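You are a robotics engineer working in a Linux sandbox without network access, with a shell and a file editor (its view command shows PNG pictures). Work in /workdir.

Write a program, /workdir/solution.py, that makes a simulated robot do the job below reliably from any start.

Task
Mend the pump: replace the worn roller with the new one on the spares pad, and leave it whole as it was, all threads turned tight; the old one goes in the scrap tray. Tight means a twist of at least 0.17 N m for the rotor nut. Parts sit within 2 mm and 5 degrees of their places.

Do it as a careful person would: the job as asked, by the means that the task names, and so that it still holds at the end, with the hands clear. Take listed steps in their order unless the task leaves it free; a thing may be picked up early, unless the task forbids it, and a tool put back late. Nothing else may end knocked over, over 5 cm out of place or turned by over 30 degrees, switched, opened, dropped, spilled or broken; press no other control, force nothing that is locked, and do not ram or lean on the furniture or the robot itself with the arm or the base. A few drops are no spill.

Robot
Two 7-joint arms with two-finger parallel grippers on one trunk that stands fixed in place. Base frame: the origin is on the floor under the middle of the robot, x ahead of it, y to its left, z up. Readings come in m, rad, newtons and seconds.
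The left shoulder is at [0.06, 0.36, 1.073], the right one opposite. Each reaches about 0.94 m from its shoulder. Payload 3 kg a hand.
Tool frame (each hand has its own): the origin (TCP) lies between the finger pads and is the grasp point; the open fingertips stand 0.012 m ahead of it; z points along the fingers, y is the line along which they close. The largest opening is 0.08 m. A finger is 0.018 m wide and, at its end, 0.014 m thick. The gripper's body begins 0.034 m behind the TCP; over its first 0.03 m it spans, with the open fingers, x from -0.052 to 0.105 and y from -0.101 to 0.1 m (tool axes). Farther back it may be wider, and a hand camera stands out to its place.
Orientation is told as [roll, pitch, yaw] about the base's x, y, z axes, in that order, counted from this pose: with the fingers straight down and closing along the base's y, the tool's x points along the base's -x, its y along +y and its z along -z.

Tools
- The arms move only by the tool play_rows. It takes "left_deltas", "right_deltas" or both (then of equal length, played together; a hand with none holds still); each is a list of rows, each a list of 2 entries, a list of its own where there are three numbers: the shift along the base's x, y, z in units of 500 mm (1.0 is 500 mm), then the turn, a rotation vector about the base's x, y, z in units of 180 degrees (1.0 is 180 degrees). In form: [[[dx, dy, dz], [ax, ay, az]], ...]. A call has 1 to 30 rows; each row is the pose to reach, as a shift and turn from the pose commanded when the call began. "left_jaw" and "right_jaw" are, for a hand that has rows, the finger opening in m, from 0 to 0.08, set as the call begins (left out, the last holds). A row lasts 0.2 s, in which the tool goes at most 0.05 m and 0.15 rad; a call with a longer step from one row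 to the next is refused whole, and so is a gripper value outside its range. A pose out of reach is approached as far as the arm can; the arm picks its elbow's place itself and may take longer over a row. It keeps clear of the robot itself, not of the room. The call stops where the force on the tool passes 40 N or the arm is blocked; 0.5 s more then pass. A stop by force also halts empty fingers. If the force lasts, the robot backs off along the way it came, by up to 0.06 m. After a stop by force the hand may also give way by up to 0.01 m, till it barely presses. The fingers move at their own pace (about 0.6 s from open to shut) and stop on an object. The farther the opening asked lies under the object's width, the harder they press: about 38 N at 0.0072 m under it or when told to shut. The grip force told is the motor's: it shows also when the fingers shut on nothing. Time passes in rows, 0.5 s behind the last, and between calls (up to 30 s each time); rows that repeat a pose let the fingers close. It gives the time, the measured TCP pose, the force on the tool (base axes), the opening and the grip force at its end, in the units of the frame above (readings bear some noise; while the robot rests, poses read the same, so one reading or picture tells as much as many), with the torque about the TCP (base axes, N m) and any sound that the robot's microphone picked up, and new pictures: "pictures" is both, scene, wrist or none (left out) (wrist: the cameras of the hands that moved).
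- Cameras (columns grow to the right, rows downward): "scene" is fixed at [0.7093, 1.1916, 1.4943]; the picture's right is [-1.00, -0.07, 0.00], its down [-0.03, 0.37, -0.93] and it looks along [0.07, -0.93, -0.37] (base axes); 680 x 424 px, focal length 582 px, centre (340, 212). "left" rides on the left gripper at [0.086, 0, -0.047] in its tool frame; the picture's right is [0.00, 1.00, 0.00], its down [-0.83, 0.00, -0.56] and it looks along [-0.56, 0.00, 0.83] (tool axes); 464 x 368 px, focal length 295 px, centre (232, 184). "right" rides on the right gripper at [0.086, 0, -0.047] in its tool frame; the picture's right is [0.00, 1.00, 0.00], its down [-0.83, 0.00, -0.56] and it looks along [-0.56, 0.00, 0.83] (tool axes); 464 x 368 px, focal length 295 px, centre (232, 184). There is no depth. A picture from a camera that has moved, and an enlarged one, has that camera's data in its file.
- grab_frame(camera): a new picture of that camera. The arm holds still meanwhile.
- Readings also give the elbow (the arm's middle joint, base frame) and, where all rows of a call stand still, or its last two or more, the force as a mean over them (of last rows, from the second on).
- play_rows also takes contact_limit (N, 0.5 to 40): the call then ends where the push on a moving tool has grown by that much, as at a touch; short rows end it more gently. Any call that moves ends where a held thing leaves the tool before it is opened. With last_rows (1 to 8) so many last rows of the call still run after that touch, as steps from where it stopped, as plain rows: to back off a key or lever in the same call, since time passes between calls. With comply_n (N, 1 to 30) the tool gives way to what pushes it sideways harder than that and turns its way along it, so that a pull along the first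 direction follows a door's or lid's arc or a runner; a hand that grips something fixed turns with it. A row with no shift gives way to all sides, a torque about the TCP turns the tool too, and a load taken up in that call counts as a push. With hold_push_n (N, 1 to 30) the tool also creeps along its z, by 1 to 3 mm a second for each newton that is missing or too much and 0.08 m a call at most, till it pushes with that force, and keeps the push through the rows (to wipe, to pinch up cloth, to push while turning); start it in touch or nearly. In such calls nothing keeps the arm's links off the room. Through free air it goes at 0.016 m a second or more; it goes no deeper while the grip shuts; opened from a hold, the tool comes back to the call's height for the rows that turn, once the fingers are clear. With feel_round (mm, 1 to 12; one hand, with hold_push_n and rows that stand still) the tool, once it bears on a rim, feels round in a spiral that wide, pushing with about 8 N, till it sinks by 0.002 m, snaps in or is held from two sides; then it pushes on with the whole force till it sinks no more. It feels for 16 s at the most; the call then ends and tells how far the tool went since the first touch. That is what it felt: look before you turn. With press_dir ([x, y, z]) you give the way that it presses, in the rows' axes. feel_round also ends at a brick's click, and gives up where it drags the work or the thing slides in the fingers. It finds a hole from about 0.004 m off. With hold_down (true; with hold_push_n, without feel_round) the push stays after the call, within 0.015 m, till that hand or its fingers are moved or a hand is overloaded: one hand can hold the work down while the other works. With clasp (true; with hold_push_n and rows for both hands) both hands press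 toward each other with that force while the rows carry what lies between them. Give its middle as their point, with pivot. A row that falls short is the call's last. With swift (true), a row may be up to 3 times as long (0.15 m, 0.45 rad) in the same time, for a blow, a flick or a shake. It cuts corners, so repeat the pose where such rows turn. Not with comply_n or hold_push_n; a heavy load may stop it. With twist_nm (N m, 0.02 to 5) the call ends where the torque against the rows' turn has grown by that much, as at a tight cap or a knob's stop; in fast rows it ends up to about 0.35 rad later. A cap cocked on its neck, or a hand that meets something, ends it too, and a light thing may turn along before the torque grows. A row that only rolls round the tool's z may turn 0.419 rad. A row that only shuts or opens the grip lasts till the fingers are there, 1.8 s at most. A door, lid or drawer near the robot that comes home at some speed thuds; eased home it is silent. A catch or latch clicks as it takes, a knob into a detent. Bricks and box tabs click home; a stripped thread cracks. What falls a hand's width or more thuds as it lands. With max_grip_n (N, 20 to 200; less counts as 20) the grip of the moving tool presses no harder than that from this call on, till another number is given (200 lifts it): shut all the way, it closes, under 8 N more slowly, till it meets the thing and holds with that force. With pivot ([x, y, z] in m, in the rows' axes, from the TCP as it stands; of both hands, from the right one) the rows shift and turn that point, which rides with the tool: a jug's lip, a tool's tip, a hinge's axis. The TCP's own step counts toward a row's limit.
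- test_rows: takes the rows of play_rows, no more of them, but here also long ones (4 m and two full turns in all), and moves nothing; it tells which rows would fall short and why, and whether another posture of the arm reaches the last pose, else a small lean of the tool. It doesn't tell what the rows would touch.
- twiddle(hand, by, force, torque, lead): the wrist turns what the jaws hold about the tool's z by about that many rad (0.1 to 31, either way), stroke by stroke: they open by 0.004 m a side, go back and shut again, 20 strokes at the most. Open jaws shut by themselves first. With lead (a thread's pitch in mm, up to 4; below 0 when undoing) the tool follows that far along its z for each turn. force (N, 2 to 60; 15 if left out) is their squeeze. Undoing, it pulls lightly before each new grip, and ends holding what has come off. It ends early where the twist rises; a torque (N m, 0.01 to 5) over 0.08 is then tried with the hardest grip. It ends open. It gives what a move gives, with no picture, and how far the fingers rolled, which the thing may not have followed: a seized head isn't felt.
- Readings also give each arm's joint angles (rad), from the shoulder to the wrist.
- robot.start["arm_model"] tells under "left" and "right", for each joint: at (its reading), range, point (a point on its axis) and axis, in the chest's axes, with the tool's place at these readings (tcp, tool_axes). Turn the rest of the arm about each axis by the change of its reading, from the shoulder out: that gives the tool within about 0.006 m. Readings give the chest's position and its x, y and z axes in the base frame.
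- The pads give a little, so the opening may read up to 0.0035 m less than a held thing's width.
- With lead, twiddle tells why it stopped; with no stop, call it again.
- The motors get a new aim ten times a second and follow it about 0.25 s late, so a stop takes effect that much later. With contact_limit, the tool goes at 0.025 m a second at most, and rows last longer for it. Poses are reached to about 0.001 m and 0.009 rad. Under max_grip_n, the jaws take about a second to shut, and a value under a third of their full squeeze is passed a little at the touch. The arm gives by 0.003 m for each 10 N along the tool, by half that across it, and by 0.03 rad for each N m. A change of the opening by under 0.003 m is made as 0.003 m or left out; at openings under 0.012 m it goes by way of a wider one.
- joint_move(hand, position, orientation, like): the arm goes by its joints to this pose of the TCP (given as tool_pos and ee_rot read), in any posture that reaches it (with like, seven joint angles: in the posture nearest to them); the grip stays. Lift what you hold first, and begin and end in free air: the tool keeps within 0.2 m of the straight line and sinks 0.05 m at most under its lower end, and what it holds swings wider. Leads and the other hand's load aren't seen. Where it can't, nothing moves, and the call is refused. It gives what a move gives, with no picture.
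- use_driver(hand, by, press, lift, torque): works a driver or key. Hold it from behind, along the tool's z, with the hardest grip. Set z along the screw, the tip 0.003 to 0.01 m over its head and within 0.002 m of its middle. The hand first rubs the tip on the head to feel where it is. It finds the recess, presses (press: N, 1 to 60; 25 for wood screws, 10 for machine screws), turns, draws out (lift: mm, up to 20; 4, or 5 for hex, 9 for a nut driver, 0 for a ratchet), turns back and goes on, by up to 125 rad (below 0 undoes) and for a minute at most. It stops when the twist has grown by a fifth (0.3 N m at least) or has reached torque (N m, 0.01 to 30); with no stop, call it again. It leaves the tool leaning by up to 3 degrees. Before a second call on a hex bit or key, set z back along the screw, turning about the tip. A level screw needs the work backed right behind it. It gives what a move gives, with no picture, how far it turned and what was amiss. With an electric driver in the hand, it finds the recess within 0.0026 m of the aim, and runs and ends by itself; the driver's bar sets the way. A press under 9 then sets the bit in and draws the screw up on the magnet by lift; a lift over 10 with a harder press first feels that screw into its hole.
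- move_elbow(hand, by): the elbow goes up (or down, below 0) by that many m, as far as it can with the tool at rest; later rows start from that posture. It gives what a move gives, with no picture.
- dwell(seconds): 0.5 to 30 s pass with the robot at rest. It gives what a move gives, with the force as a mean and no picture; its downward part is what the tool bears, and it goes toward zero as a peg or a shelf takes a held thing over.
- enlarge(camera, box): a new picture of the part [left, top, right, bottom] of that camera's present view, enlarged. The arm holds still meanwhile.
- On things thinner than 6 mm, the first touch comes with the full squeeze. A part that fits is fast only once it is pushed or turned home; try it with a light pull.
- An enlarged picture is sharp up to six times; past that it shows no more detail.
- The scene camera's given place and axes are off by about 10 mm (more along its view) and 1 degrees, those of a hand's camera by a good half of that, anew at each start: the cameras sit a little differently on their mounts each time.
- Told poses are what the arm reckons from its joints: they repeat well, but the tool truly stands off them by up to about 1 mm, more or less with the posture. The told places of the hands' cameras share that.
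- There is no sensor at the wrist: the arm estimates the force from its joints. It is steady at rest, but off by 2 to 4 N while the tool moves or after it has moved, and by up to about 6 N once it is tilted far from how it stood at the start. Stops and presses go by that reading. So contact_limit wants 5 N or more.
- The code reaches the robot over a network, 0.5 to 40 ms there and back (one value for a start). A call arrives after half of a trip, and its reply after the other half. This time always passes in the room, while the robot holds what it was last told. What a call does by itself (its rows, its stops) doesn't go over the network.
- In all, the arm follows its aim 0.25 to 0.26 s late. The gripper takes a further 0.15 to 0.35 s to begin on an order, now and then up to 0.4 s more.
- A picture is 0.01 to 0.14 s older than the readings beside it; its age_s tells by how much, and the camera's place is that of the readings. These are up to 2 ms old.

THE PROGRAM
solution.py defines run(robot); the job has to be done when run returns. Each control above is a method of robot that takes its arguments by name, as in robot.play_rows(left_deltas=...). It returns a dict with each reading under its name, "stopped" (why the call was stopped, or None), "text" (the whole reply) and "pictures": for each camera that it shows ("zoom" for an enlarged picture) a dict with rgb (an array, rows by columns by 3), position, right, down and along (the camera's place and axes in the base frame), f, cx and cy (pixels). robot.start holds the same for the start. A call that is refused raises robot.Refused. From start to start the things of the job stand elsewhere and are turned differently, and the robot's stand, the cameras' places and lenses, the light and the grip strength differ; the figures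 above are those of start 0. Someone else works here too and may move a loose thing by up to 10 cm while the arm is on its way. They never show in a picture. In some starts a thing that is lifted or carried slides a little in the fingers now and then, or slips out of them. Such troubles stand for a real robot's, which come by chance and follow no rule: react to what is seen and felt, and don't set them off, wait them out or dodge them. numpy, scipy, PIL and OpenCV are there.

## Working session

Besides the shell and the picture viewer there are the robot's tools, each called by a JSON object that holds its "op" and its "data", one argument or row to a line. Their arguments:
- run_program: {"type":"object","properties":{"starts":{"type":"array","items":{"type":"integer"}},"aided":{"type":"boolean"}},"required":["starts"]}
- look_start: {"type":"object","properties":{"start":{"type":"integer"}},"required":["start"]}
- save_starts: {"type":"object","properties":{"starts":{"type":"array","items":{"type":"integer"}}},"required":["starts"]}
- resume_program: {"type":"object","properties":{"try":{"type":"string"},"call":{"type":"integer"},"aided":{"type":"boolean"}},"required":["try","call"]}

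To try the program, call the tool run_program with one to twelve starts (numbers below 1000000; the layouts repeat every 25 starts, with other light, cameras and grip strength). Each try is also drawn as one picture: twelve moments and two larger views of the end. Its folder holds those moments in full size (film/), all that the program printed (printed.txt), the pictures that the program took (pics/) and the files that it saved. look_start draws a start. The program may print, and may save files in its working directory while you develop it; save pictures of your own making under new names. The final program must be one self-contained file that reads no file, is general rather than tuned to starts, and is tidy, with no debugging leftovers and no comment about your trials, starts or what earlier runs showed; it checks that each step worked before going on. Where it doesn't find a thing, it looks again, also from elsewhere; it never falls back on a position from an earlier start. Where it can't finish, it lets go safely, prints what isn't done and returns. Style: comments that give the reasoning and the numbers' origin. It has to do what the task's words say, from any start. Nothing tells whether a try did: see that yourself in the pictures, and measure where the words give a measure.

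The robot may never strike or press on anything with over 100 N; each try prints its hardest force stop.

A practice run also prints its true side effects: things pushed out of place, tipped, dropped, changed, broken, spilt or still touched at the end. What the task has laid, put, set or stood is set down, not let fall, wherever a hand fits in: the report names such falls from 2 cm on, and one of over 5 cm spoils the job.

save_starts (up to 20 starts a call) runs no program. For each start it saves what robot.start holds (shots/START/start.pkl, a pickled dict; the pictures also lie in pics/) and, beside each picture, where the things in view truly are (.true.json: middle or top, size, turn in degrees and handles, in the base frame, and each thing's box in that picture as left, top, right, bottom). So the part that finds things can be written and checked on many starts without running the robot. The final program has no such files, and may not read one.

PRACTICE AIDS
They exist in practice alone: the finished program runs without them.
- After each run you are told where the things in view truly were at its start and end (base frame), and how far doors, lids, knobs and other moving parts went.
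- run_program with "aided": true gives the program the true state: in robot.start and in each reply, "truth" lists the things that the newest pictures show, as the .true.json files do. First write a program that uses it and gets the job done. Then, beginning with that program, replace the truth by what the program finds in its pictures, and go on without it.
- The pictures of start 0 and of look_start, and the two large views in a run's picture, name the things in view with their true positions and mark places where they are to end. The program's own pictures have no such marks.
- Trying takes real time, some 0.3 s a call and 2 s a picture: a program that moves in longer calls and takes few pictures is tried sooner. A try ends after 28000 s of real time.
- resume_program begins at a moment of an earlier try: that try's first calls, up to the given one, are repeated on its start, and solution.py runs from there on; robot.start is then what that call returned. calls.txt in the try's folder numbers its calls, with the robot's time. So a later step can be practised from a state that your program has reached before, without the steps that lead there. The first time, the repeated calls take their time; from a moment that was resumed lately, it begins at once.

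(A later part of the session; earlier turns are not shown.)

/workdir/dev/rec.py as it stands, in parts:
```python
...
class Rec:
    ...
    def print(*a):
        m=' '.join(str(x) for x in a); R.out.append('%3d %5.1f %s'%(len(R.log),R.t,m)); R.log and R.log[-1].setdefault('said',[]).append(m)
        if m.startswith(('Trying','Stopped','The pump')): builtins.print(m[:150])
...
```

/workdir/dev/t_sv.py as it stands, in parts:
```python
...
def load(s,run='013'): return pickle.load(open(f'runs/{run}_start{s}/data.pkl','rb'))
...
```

{"op": "run_program", "data": {
  "starts": [100,101,123],
  "aided": true
}}

```text
start 100: the program ran to its end; ended at 244 s after 160 calls; force stops 0; side effects: none; picture: runs/014_start100/film.png
truly, at the start (base frame, m): roller middle [0.817, 0.144, 0.947], turned -90.0 degrees; roller middle [0.817, 0.096, 0.947], turned -90.0 degrees; roller middle [0.851, 0.29, 0.884], turned 70.0 degrees; rotor plate middle [0.796, 0.12, 0.969], turned -90.0 degrees; rotor nut middle [0.803, 0.12, 0.984], turned -90.0 degrees; pump guard middle [0.803, 0.12, 0.972], turned -90.0 degrees; worn roller middle [0.775, 0.12, 0.947], turned -90.0 degrees; scrap top [0.768, -0.08, 0.874], turned -90.0 degrees; scrap tray middle [0.768, -0.08, 0.882], turned -90.0 degrees
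truly, at the end (base frame, m): roller middle [0.817, 0.144, 0.947], turned -88.0 degrees; roller middle [0.817, 0.096, 0.947], turned -90.0 degrees; roller middle [0.851, 0.29, 0.884], turned 70.0 degrees; rotor plate middle [0.775, 0.23, 0.878], turned 173.0 degrees; rotor nut middle [0.704, 0.301, 0.877], turned 114.0 degrees; pump guard middle [0.762, 0.465, 0.922], turned -90.0 degrees; worn roller middle [0.775, 0.12, 0.947], turned -91.0 degrees; scrap top [0.768, -0.08, 0.874], turned -90.0 degrees
truly, parts that move: left lab cupboard door turns from 0 (shut) to 108 (open) degrees: 0 at the start, 0 to 0 on the way, 0 at the end
Trying again: the guard slipped out of the fingers.
Stopped: there is no room on the bench for the rotor plate. Not done: take the rotor plate off; put the worn roller in the scrap tray; fit the new rol

start 101: the program ran to its end; ended at 587 s after 335 calls; force stops 0; side effects: none; picture: runs/014_start101/film.png
truly, at the start (base frame, m): roller middle [0.717, -0.006, 0.947], turned -90.0 degrees; roller middle [0.717, -0.054, 0.947], turned -90.0 degrees; roller middle [0.753, 0.168, 0.884], turned -36.0 degrees; rotor plate middle [0.696, -0.03, 0.969], turned -90.0 degrees; rotor nut middle [0.703, -0.03, 0.984], turned -90.0 degrees; pump guard middle [0.703, -0.03, 0.972], turned -90.0 degrees; worn roller middle [0.675, -0.03, 0.947], turned -90.0 degrees; scrap top [0.668, -0.23, 0.874], turned -90.0 degrees; scrap tray middle [0.668, -0.23, 0.882], turned -90.0 degrees; spares pad middle [0.658, 0.15, 0.871], turned -90.0 degrees; peristaltic pump middle [0.695, -0.03, 0.93], turned -90.0 degrees
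truly, at the end (base frame, m): roller middle [0.716, -0.006, 0.947], turned -91.0 degrees; roller middle [0.716, -0.054, 0.947], turned -90.0 degrees; roller middle [0.675, -0.03, 0.947], turned -36.0 degrees; rotor plate middle [0.696, -0.03, 0.969], turned -90.0 degrees; rotor nut middle [0.703, -0.03, 0.984], turned 160.0 degrees; pump guard middle [0.703, -0.03, 0.973], turned -91.0 degrees; worn roller middle [0.671, -0.23, 0.888], turned -89.0 degrees; scrap top [0.669, -0.23, 0.874], turned -90.0 degrees
truly, parts that move: left lab cupboard door turns from 0 (shut) to 108 (open) degrees: 0 at the start, 0 to 0 on the way, 0 at the end; right lab cupboard door turns from 0 (shut) to 108 (open) degrees: 0 at the start, 0 to 0 on the way, 0 at the end
The pump is mended.

start 123: the program ran to its end; ended at 523 s after 319 calls; force stops 0; side effects: none; picture: runs/014_start123/film.png
truly, at the start (base frame, m): roller middle [0.717, 0.144, 0.947], turned -90.0 degrees; roller middle [0.717, 0.096, 0.947], turned -90.0 degrees; roller middle [0.733, 0.246, 0.884], turned -133.0 degrees; rotor plate middle [0.696, 0.12, 0.969], turned -90.0 degrees; rotor nut middle [0.703, 0.12, 0.984], turned -90.0 degrees; pump guard middle [0.703, 0.12, 0.972], turned -90.0 degrees; worn roller middle [0.675, 0.12, 0.947], turned -90.0 degrees; scrap top [0.668, -0.08, 0.874], turned -90.0 degrees; scrap tray middle [0.668, -0.08, 0.882], turned -90.0 degrees; spares pad middle [0.658, 0.3, 0.871], turned -90.0 degrees; peristaltic pump middle [0.695, 0.12, 0.93], turned -90.0 degrees
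truly, at the end (base frame, m): roller middle [0.716, 0.144, 0.947], turned -91.0 degrees; roller middle [0.716, 0.096, 0.947], turned -90.0 degrees; roller middle [0.674, 0.12, 0.947], turned -28.0 degrees; rotor plate middle [0.695, 0.12, 0.969], turned -90.0 degrees; rotor nut middle [0.703, 0.12, 0.984], turned 146.0 degrees; pump guard middle [0.703, 0.12, 0.973], turned -91.0 degrees; worn roller middle [0.669, -0.085, 0.888], turned -90.0 degrees; scrap top [0.668, -0.08, 0.874], turned -90.0 degrees; spares pad middle [0.658, 0.3, 0.871], turned -90.0 degrees
truly, parts that move: right lab cupboard door turns from 0 (shut) to 108 (open) degrees: 0 at the start, 0 to 0 on the way, 0 at the end; left lab cupboard door turns from 0 (shut) to 108 (open) degrees: 0 at the start, 0 to 0 on the way, 0 at the end
The pump is mended.
```

```bash
cd /workdir; cat runs/014_start100/log.txt | cut -c1-110; cat runs/014_start101/log.txt | cut -c1-150; cat > dev/calls.py <<'E'
import pickle,sys,numpy as np
def show(run,a,b):
    D=pickle.load(open(f'runs/{run}/data.pkl','rb'))
    for i,l in enumerate(D['log']):
        if not a<=i+1<=b: continue
        r=l['rep']; k=l['args']; h='left' if 'left_deltas' in k or k.get('hand')=='left' else 'right'
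        if l['call'] in('enlarge','grab_frame'): print(i+1,l['call'],l.get('said','')); continue
        o={x:(round(y,4) if isinstance(y,float) else y) for x,y in k.items() if 'deltas' not in x and y is not None}
        print(i+1,'%.1f'%r['t'],h[0],np.round(r[h+'_tool_pos'],4).tolist(),np.round(r[h+'_ee_rot'],3).tolist(),'F',np.round(r[h+'_wrist_force']).astype(int).tolist(),'Tz',r[h+'_torque'][2],'g',r[h+'_finger_gap'],round(r[h+'_finger_force']),list(o.values()),(r['stopped'] or '')[26:75],r.get('heard',''))
if __name__=='__main__': show(sys.argv[1],int(sys.argv[2]),int(sys.argv[3]))
E
python3 dev/calls.py 014_start101 322 335
```

```text
 34  45.3 M guard [0.8036 0.1209 0.92  ] 0.000 q1.00
 37  54.1 G guard 1.0246
 41  62.7 M guard [0.8033 0.1201 0.9206] 0.000 q0.96
 44  68.5 M guard [0.8033 0.1206 0.9206] 0.000 q0.87
 44  68.5 true [-0.   -0.24  0.  ]
 47  70.6 M guard [0.8029 0.1204 0.9206] 0.000 q0.96
 57  85.3 Trying again: the guard slipped out of the fingers.
 60  87.5 M guard [0.7566 0.4652 0.8706] 0.000 q1.00
 63  89.6 M guard [0.7562 0.4654 0.8706] 0.000 q1.00
 75 108.2 M rotor plate [0.8029 0.1201 0.9616] -0.002 q0.65
 77 109.9 M rotor nut [0.8035 0.1203 0.9776] 0.000 q0.65
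128 199.6 pull 0.9 0.8
136 212.4 pull 3.0 -0.3
147 227.4 M rotor plate [0.8033 0.1199 0.9616] -0.002 q0.70
150 229.7 M rotor plate [0.8027 0.1203 0.9616] -0.003 q0.69
157 237.0 Stopped: there is no room on the bench for the rotor plate. Not done: take the rotor plate off; put 
 30  36.2 M guard [ 0.7018 -0.0303  0.92  ] 0.000 q0.88
 33  44.5 G guard 1.0241
 37  52.7 M guard [ 0.7025 -0.0303  0.9201] 0.000 q0.91
 40  58.7 M guard [ 0.7022 -0.0304  0.9201] 0.000 q0.91
 40  58.7 true [0.13 0.04 0.  ]
 43  60.8 M guard [ 0.7021 -0.03    0.9201] 0.000 q0.96
 56  81.3 M rotor plate [ 0.7019 -0.0304  0.9611] 0.001 q0.49
 58  82.9 M rotor nut [ 0.7024 -0.03    0.9771] 0.000 q0.83
113 174.9 pull 2.8 -2.1
125 195.3 M rotor plate [ 0.7017 -0.03    0.9611] -0.003 q0.53
128 197.9 M rotor plate [ 0.7015 -0.0301  0.9611] -0.000 q0.45
147 222.4 M rotor [ 0.7018 -0.0302  0.9331] 0.010 q0.65
150 224.8 M worn roller [ 0.6737 -0.0301  0.9331] 0.000 q0.67
167 251.5 M rotor [ 0.7025 -0.0299  0.9331] -0.004 q0.65
170 257.4 M rotor [ 0.7023 -0.0306  0.9331] 0.002 q0.81
170 257.4 true [0.11 0.31 0.  ]
172 259.5 M new roller [0.7524 0.1671 0.8701] 0.000 q0.91
175 261.4 M new roller [0.7531 0.1675 0.8701] 0.000 q0.96
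186 280.7 L new roller -0.0
193 292.3 G new roller 0.9613
198 300.7 M rotor [ 0.702  -0.0301  0.9331] -0.009 q0.58
200 303.1 M rotor plate [ 0.6963 -0.3466  0.8701] -0.002 q0.62
203 305.4 M rotor plate [ 0.6961 -0.3457  0.8701] -0.003 q0.42
216 325.6 L rotor plate 0.8
223 337.3 G rotor plate 0.9777
227 340.3 M rotor plate [ 0.702  -0.0296  0.9611] -0.008 q0.47
229 342.4 M rotor nut [0.5923 0.1341 0.8701] -4.735 q0.65
232 344.9 M rotor nut [0.592  0.1345 0.8701] -4.735 q0.71
248 368.5 L rotor nut 0.6
251 373.4 pull 0.0 -2.7
295 476.2 T 
296 528.6 T the twist at the wrist rose to the torque asked for
301 536.4 G rotor nut 0.9918
306 544.0 M rotor plate [ 0.7014 -0.03    0.9611] -0.012 q0.56
308 546.3 M guard [ 0.8326 -0.2489  0.8701] 0.000 q0.95
311 548.4 M guard [ 0.8326 -0.2492  0.8701] 0.000 q0.96
325 570.2 L guard 0.8
332 582.1 G guard 1.0251
333 582.9 The pump is mended.
322 563.5 r [0.7011, -0.03, 1.0524] [-0.003, 0.009, -0.007] F [-2, 0, -3] Tz 0.14 g 0.0276 34 []  
323 enlarge 
324 568.4 r [0.7015, -0.0293, 1.0205] [-0.003, -0.003, -0.016] F [-2, 0, -2] Tz 0.19 g 0.0276 35 [7]  
325 570.2 r [0.7017, -0.0299, 1.0179] [0.002, -0.002, -0.01] F [-2, 0, 0] Tz 0.06 g 0.0276 35 [7] nd): the force on the tool changed by as much as  
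326 572.3 r [0.7021, -0.0296, 1.0177] [0.002, -0.005, -0.01] F [-4, -2, 9] Tz 0.05 g 0.0276 35 [12]  
327 574.4 r [0.7021, -0.0297, 1.0178] [0.0, -0.003, -0.01] F [-2, 0, 0] Tz 0.03 g 0.0395 0 [0.04]  
328 575.1 r [0.7006, -0.0299, 1.0474] [0.0, -0.003, -0.01] F [-2, 0, -2] Tz 0.14 g 0.0395 0 []  
329 576.4 r [0.7021, -0.0296, 1.0556] [0.002, 0.004, -0.01] F [-4, 0, -2] Tz 0.14 g 0.0114 0 [0.012]  
330 577.1 r [0.7013, -0.0306, 1.0483] [0.002, 0.004, -0.01] F [-4, 0, -1] Tz 0.19 g 0.0114 0 []  
331 580.0 r [0.7016, -0.0304, 1.0373] [-0.005, -0.002, -0.011] F [-4, -1, 0] Tz 0.23 g 0.0114 0 [7] and): the force on the tool changed by as much as 
332 582.1 r [0.7018, -0.0302, 1.0371] [-0.002, -0.005, -0.01] F [-5, -2, 10] Tz 0.22 g 0.0114 0 [10]  
333 582.9 r [0.7016, -0.0296, 1.0415] [0.0, 0.002, -0.01] F [-3, 0, -3] Tz -0.02 g 0.0114 0 []  
334 583.6 r [0.7013, -0.03, 1.0596] [0.002, 0.004, -0.01] F [-3, -1, -1] Tz 0.06 g 0.0114 0 []  
335 587.5 r [0.4505, -0.449, 1.2235] [-0.002, -0.002, -0.003] F [-3, -1, 0] Tz 0.13 g 0.0796 0 [0.08]  
```

```bash
cd /workdir; ls; ls dev runs | head -100; wc -l dev/sol.py; sed -n 1,330p dev/sol.py
```

```text
dev
pics
runs
shots
solution.py
start0
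dev:
calls.py
dm.py
e1.py
e2.py
e3.py
e4.py
e5.py
e6.py
e7.py
e8.py
h.py
lay.py
lib.py
m.png
m13.pkl
m_scene0.png
m_scene1.png
m_w0.png
m_w1.png
m_w2.png
mk.sh
mont.py
mounts.pkl
rec.py
sol.py
src
t_cal.py
t_cal2.py
t_coarse.py
t_dim.py
t_dim2.py
t_fit.py
t_map.py
t_sv.py
vis0.py

runs:
003_start3
004_start3
005_start3
006_start3
007_start3
008_start3
009_start28
009_start53
010_start28
011_start28
012_start16
012_start20
012_start23
012_start24
012_start3
012_start41
012_start45
012_start48
012_start49
012_start70
012_start73
012_start78
013_start100
013_start101
013_start102
013_start104
013_start108
013_start110
013_start111
013_start112
013_start116
013_start119
013_start123
013_start124
014_start100
014_start101
014_start123
887 dev/sol.py
"""Replace the worn roller of a peristaltic pump."""
from dataclasses import dataclass, field
from itertools import combinations

import cv2
import numpy as np
from scipy.optimize import least_squares
from scipy.spatial.transform import Rotation

UP = np.array([0.0, 0.0, 1.0])
USUAL_BENCH = 0.87
FINGERTIP, BODY = 0.012, 0.034
ARM_LENGTH, WRIST_OFFSET, HAND_LENGTH = 0.719, 0.088, 0.207
PITCH, THREAD_TURNS = 0.001, 6
SHAFT_TOP, PIN_TOP, TRACK_TOP = 0.120, 0.097, 0.080
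TRAY_FLOOR, TRAY_RIM, PAD_TOP = 0.004, 0.025, 0.003


class Stuck(Exception):
    """The job cannot go on."""


class Mishap(Exception):
    """A step went wrong in a way that another attempt may mend."""


class Slipped(Mishap):
    """The held part left the fingers."""


# ---------------------------------------------------------------- geometry

def about_z(angle):
    return Rotation.from_rotvec(np.multiply.outer(angle, UP))


def towards(angle):
    return np.stack([np.cos(angle), np.sin(angle)], axis=-1)


def distance(a, b):
    return np.linalg.norm(np.asarray(a)[..., :2] - np.asarray(b)[..., :2], axis=-1)


def rim(places, angles, z, near_side):
    ones = np.ones(len(angles))
    return np.c_[places, z * ones, towards(angles), 0 * ones, near_side * ones].reshape(-1, 4, 7)


def circle(radius, z, middle=(0, 0), near_side=False, arcs=12):
    angles = np.linspace(0, 2 * np.pi, 4 * arcs, endpoint=False)
    return rim(middle + radius * towards(angles), angles, z, near_side)


def rounded_triangle(corners, radius, z, near_side=False):
    rims = []
    for corner, following in zip(corners, np.roll(corners, -1, axis=0)):
        angles = np.arctan2(corner[1], corner[0]) + np.linspace(-np.pi / 3, np.pi / 3, 16)
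        rims.append(rim(corner + radius * towards(angles), angles, z, near_side))
        side = np.linspace(corner, following, 16) + radius * towards(angles[-1])
        rims.append(rim(side, np.full(16, angles[-1]), z, near_side))
    return np.concatenate(rims)


PINS = 0.028 * towards(np.pi + np.arange(3) * 2 * np.pi / 3)
KNOB_RIMS = np.concatenate([circle(0.014, 0.104), circle(0.014, 0.099, near_side=True),
                            circle(0.011, 0.082, near_side=True)])
NUT_RIMS = np.concatenate([circle(0.012, 0.014), circle(0.0033, 0.014, arcs=6), circle(0.0123, 0, near_side=True)])
PLATE_RIMS = np.concatenate([rounded_triangle(PINS, 0.0123, 0.005), rounded_triangle(PINS, 0.0123, 0, near_side=True)]
                            + [circle(0.003, 0.005, pin, arcs=6) for pin in PINS])
ROLLER_RIMS = np.concatenate([circle(0.0104, 0.028), circle(0.003, 0.0275, arcs=6), circle(0.0104, 0, near_side=True)])
ROTOR_RIMS = np.concatenate([circle(0.0104, 0.028, pin) for pin in PINS[1:]] + [circle(0.038, 0, arcs=24)])

GREY, BLUE, BRASS, RED, GREEN = np.float32([(1 / 3,) * 3, (-1, 0, 1), (0.5, 0.5, -1), (1, -1, 0), (-1, 1, 0)])


@dataclass(eq=False)
class Part:
    name: str
    rims: np.ndarray
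    radius: float
    height: float
    seat: float
    entry: float = 0.0
    width: float = 0.0
    sink: float = 0.0
    tint: np.ndarray = None
    blob: tuple = ()
    keyed: bool = False
    place: np.ndarray = field(default_factory=lambda: np.zeros(3))
    yaw: float = 0.0
    tilt: float = 0.0

    @property
    def grip_height(self):
        return self.height - self.sink


# ---------------------------------------------------------------- pictures

def blur(image, sigma):
    return cv2.GaussianBlur(image, (0, 0), sigma)


def ramp(value, low, high):
    return np.clip((value - low) / (high - low), 0, 1).astype(np.float32)


class Grid:
    def __init__(self, middle, size, cell):
        self.cell = cell
        self.corner = np.asarray(middle)[:2] - np.asarray(size) / 2
        self.shape = (round(size[0] / cell), round(size[1] / cell))

    def place(self, cells):
        return self.corner + np.asarray(cells) * self.cell

    def places(self):
        return self.place(np.moveaxis(np.indices(self.shape), 0, -1))

    def peak(self, image):
        return self.place(np.unravel_index(image.argmax(), self.shape))

    def read(self, image, places):
        cells = np.clip(np.rint((places[..., :2] - self.corner) / self.cell).astype(int), 0, np.array(self.shape) - 1)
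        return image[cells[..., 0], cells[..., 1]]

    def disc(self, radius):
        return cv2.getStructuringElement(cv2.MORPH_ELLIPSE, (2 * round(radius / self.cell) + 1,) * 2)

    def ring_mean(self, image, inner, outer):
        half = int(outer / self.cell)
        radius = np.hypot(*np.mgrid[-half:half + 1, -half:half + 1]) * self.cell
        ring = ((radius >= inner) & (radius <= outer)).astype(np.float32)
        return cv2.filter2D(image, -1, ring / ring.sum())

    def room(self, blocked):
        return cv2.distanceTransform(np.uint8(~blocked), cv2.DIST_L2, 5) * self.cell


class Camera:
    def __init__(self):
        self.mount = np.zeros(6)
        self.white = None


class View:
    def __init__(self, picture, camera):
        self.camera, self.f = camera, picture["f"]
        self.centre = np.array([picture["cx"], picture["cy"]]) - 0.5
        self.told_place = np.array(picture["position"], float)
        self.told_axes = Rotation.from_matrix(np.column_stack([picture[k] for k in ("right", "down", "along")]))
        self.clear_rows = int(self.centre[1] + 0.22 * self.f)
        colour = np.log(np.asarray(picture["rgb"], np.float32) + 8)
        if camera.white is None:
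            camera.white = np.median(colour[:self.clear_rows], axis=(0, 1))
        self.colour = colour - camera.white

    def pose(self):
        shift, turn = np.split(self.camera.mount, 2)
        return self.told_place + self.told_axes.apply(shift), (self.told_axes * Rotation.from_rotvec(turn)).as_matrix()

    def project(self, points):
        place, axes = self.pose()
        local = (points - place) @ axes
        return self.centre + self.f * local[..., :2] / np.maximum(local[..., 2:], 1e-3)

    def on_level(self, pixels, z):
        place, axes = self.pose()
        rays = np.c_[(pixels - self.centre) / self.f, np.ones(len(pixels))] @ axes.T
        return place[:2] + rays[:, :2] * (z - place[2]) / rays[:, 2:]

    def from_above(self, image, grid, z):
        place, axes = self.pose()
        lens = np.array([[self.f, 0, self.centre[0]], [0, self.f, self.centre[1]], [0, 0, 1]])
        plane = np.column_stack([(0, grid.cell, 0), (grid.cell, 0, 0), np.r_[grid.corner, z] - place])
        return cv2.warpPerspective(image[:self.clear_rows], lens @ axes.T @ plane, grid.shape[::-1],
                                   flags=cv2.INTER_LINEAR | cv2.WARP_INVERSE_MAP)

    def covers(self, grid, z, margin):
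        seen = self.from_above(np.ones(self.colour.shape[:2], np.float32), grid, z)
        return cv2.erode(seen, grid.disc(margin)) > 0.99


def grain(view, grid, z):
    flat = view.from_above(view.colour @ GREY, grid, z)
    fine = blur(flat, 0.8) - blur(flat, 3)
    return view.covers(grid, z, 0.005) * fine / np.sqrt(blur(fine ** 2, 5) + 1e-4)


def match_patches(first, second, reach, half=16):
    found, wide = [], half + reach
    for row in range(wide, first.shape[0] - wide, 24):
        for col in range(wide, first.shape[1] - wide, 24):
            patch = np.s_[row - half:row + half, col - half:col + half]
            if not (first[patch].all() and second[patch].all()):
                continue
            window = second[row - wide:row + wide, col - wide:col + wide]
            fit = cv2.matchTemplate(window, first[patch], cv2.TM_CCOEFF_NORMED)
            _, best, _, (j, i) = cv2.minMaxLoc(fit)
            if best < 0.55 or not (0 < i < 2 * reach and 0 < j < 2 * reach):
                continue
            before, after = np.array([fit[i - 1, j], fit[i, j - 1]]), np.array([fit[i + 1, j], fit[i, j + 1]])
            sharpness = 2 * best - before - after
            if sharpness.min() > 0.04:
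                found.append([(row, col), (row + i - reach, col + j - reach) + (after - before) / (2 * sharpness)])
    return np.reshape(found, (-1, 2, 2))


def calibrate(views, grid, bench):
    camera = views[0].camera
    for reach in (30, 20, 4):
        pairs = []
        for (a, grain_a), (b, grain_b) in combinations([(view, grain(view, grid, bench)) for view in views], 2):
            places = np.insert(grid.place(match_patches(grain_a, grain_b, reach)), 2, bench, axis=2)
            pairs.append((a, a.project(places[:, 0]), b, b.project(places[:, 1])))
        weights = np.concatenate([np.full((len(in_a), 1), np.sqrt(4 / (len(in_a) + 12))) for _, in_a, _, _ in pairs])

        def misfit(mount):
            camera.mount = mount
            gaps = np.concatenate([a.on_level(in_a, bench) - b.on_level(in_b, bench) for a, in_a, b, in_b in pairs])
            return np.r_[(weights * np.arcsinh(gaps / 0.0005)).ravel(), mount / 0.006]

        camera.mount = least_squares(misfit, camera.mount, x_scale=0.01, method="lm").x
    return len(weights) > 150


def bare_bench(views, grid, z):
    agreement = np.zeros(grid.shape, np.float32)
    for a, b in combinations([grain(view, grid, z) for view in views], 2):
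        energy = np.sqrt((blur(a * a, 4) + 0.05) * (blur(b * b, 4) + 0.05))
        for shift in ((0, 0), (0, 1), (1, 0), (0, -1), (-1, 0)):
            agreement = np.maximum(agreement, blur(a * np.roll(b, shift, (0, 1)), 4) / energy)
    bare = cv2.morphologyEx(np.uint8(blur(agreement, 2) > 0.62), cv2.MORPH_CLOSE, grid.disc(0.004))
    return cv2.morphologyEx(bare, cv2.MORPH_OPEN, grid.disc(0.012)) > 0


def mean_over_views(views, grid, z, score):
    seen = [view.covers(grid, z, 0.012) for view in views]
    return np.sum([covered * score(view) for view, covered in zip(views, seen)], axis=0) / (np.sum(seen, axis=0) + 0.5)


def coloured(views, grid, z, tint, least):
    def share(view):
        return view.from_above(ramp(blur(view.colour, 1) @ tint, 0.8 * least, least), grid, z)

    return cv2.morphologyEx(np.uint8(mean_over_views(views, grid, z, share) > 0.4), cv2.MORPH_OPEN, grid.disc(0.004)) > 0


def likeness(views, grid, part, foot):
    level, face, *around = part.blob

    def score(view):
        image = view.from_above(view.colour @ part.tint, grid, foot + level)
        return grid.ring_mean(image, *face) - np.max([grid.ring_mean(image, *ring) for ring in around], axis=0)

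    return mean_over_views(views, grid, foot + level, score)


def pump_likeness(views, grid, z):
    total = 0
    for view in views:
        colour = blur(view.colour, 1)
        blue = ramp(colour @ BLUE, 0.25, 0.5)
        dark = ramp(-colour @ GREY, 0.1, 0.4) * (1 - blue)
        total += (grid.ring_mean(view.from_above(blue, grid, z), 0, 0.032)
                  * grid.ring_mean(view.from_above(dark, grid, z - 0.02), 0.046, 0.06))
    return total / len(views)


def contrast(view, rims, poses, gap, offset=0.0):
    turns = (Rotation.from_rotvec(poses[:, 3:] * (1, 1, 0)) * about_z(poses[:, 5])).as_matrix()
    points = np.einsum("nij,akj->naki", turns, rims[..., :3], optimize=True) + poses[:, None, None, :3]
    normals = np.einsum("nij,akj->naki", turns, rims[..., 3:6], optimize=True)
    sight = view.pose()[0] - points[:, :, 1]
    image = blur(view.colour, max(0.7, 0.6 * gap * view.f / np.linalg.norm(sight[0, 0])))
    sides = []
    for shift in (offset - gap, offset + gap):
        pixels = np.float32(view.project(points + shift * normals)).reshape(len(poses), -1, 2)
        sides.append(cv2.remap(image, pixels, None, cv2.INTER_LINEAR, borderValue=(np.nan,) * 3).reshape(points.shape))
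    step = np.linalg.norm(np.mean(sides[1] - sides[0], axis=2), axis=2)
    hidden = (rims[:, 0, 6] > 0) & (np.sum(sight * normals[:, :, 1], axis=2) < 0)
    return np.where(hidden, np.nan, step)


def fit_rims(view, rims, guess, spread):
    random = np.random.default_rng(0)
    size = np.abs(rims[..., :3]).max()
    trials = random.uniform(-1, 1, (1000 * len(spread), len(spread)))
    for _ in range(12):
        poses = guess + trials @ spread
        scatter = np.max(np.std(poses, axis=0) * (1, 1, 1, size, size, size))
        steps = np.nan_to_num(contrast(view, rims, poses, np.clip(0.5 * scatter, 0.00025, 0.0012)))
        best = trials[np.argsort(-np.sum(steps / (steps + 0.15), axis=1))[:25]]
        trials = random.multivariate_normal(best[:10].mean(axis=0), 1.5 * np.cov(best.T), 150 * len(spread))
    pose = guess + best.mean(axis=0) @ spread
    inside, on, outside = (contrast(view, rims, pose[None], 0.0003, offset)[0] for offset in (-0.0009, 0, 0.0009))
    return pose, np.sum(on > 1.2 * np.maximum(inside, outside) + 0.01) / max(np.sum(np.isfinite(on)), len(rims) / 2)


# ---------------------------------------------------------------- one arm

class Hand:
    def __init__(self, robot, name):
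        self.robot, self.name, self.reading = robot, name, robot.start
        self.side = 1 if name == "left" else -1
        model = robot.start["arm_model"][name]
        self.shoulder = np.add(robot.start["chest position"], model["point"][0])
        self.roll_sign = np.sign(model["axis"][6][2])
        self.roll_range = np.sort(self.roll_sign * np.array(model["range"][6]))
        self.yaw = self.read("ee_rot")[2]
        self.camera = Camera()
        self.trued = False
        self.holding = None

    def read(self, what):
        return np.array(self.reading[f"{self.name}_{what}"])

    @property
    def tcp(self):
        return self.read("tool_pos")

    @property
    def attitude(self):
        return Rotation.from_euler("xyz", self.read("ee_rot"))

    @property
    def wrist_roll(self):
        return self.roll_sign * self.read("joint angles")[6]
```

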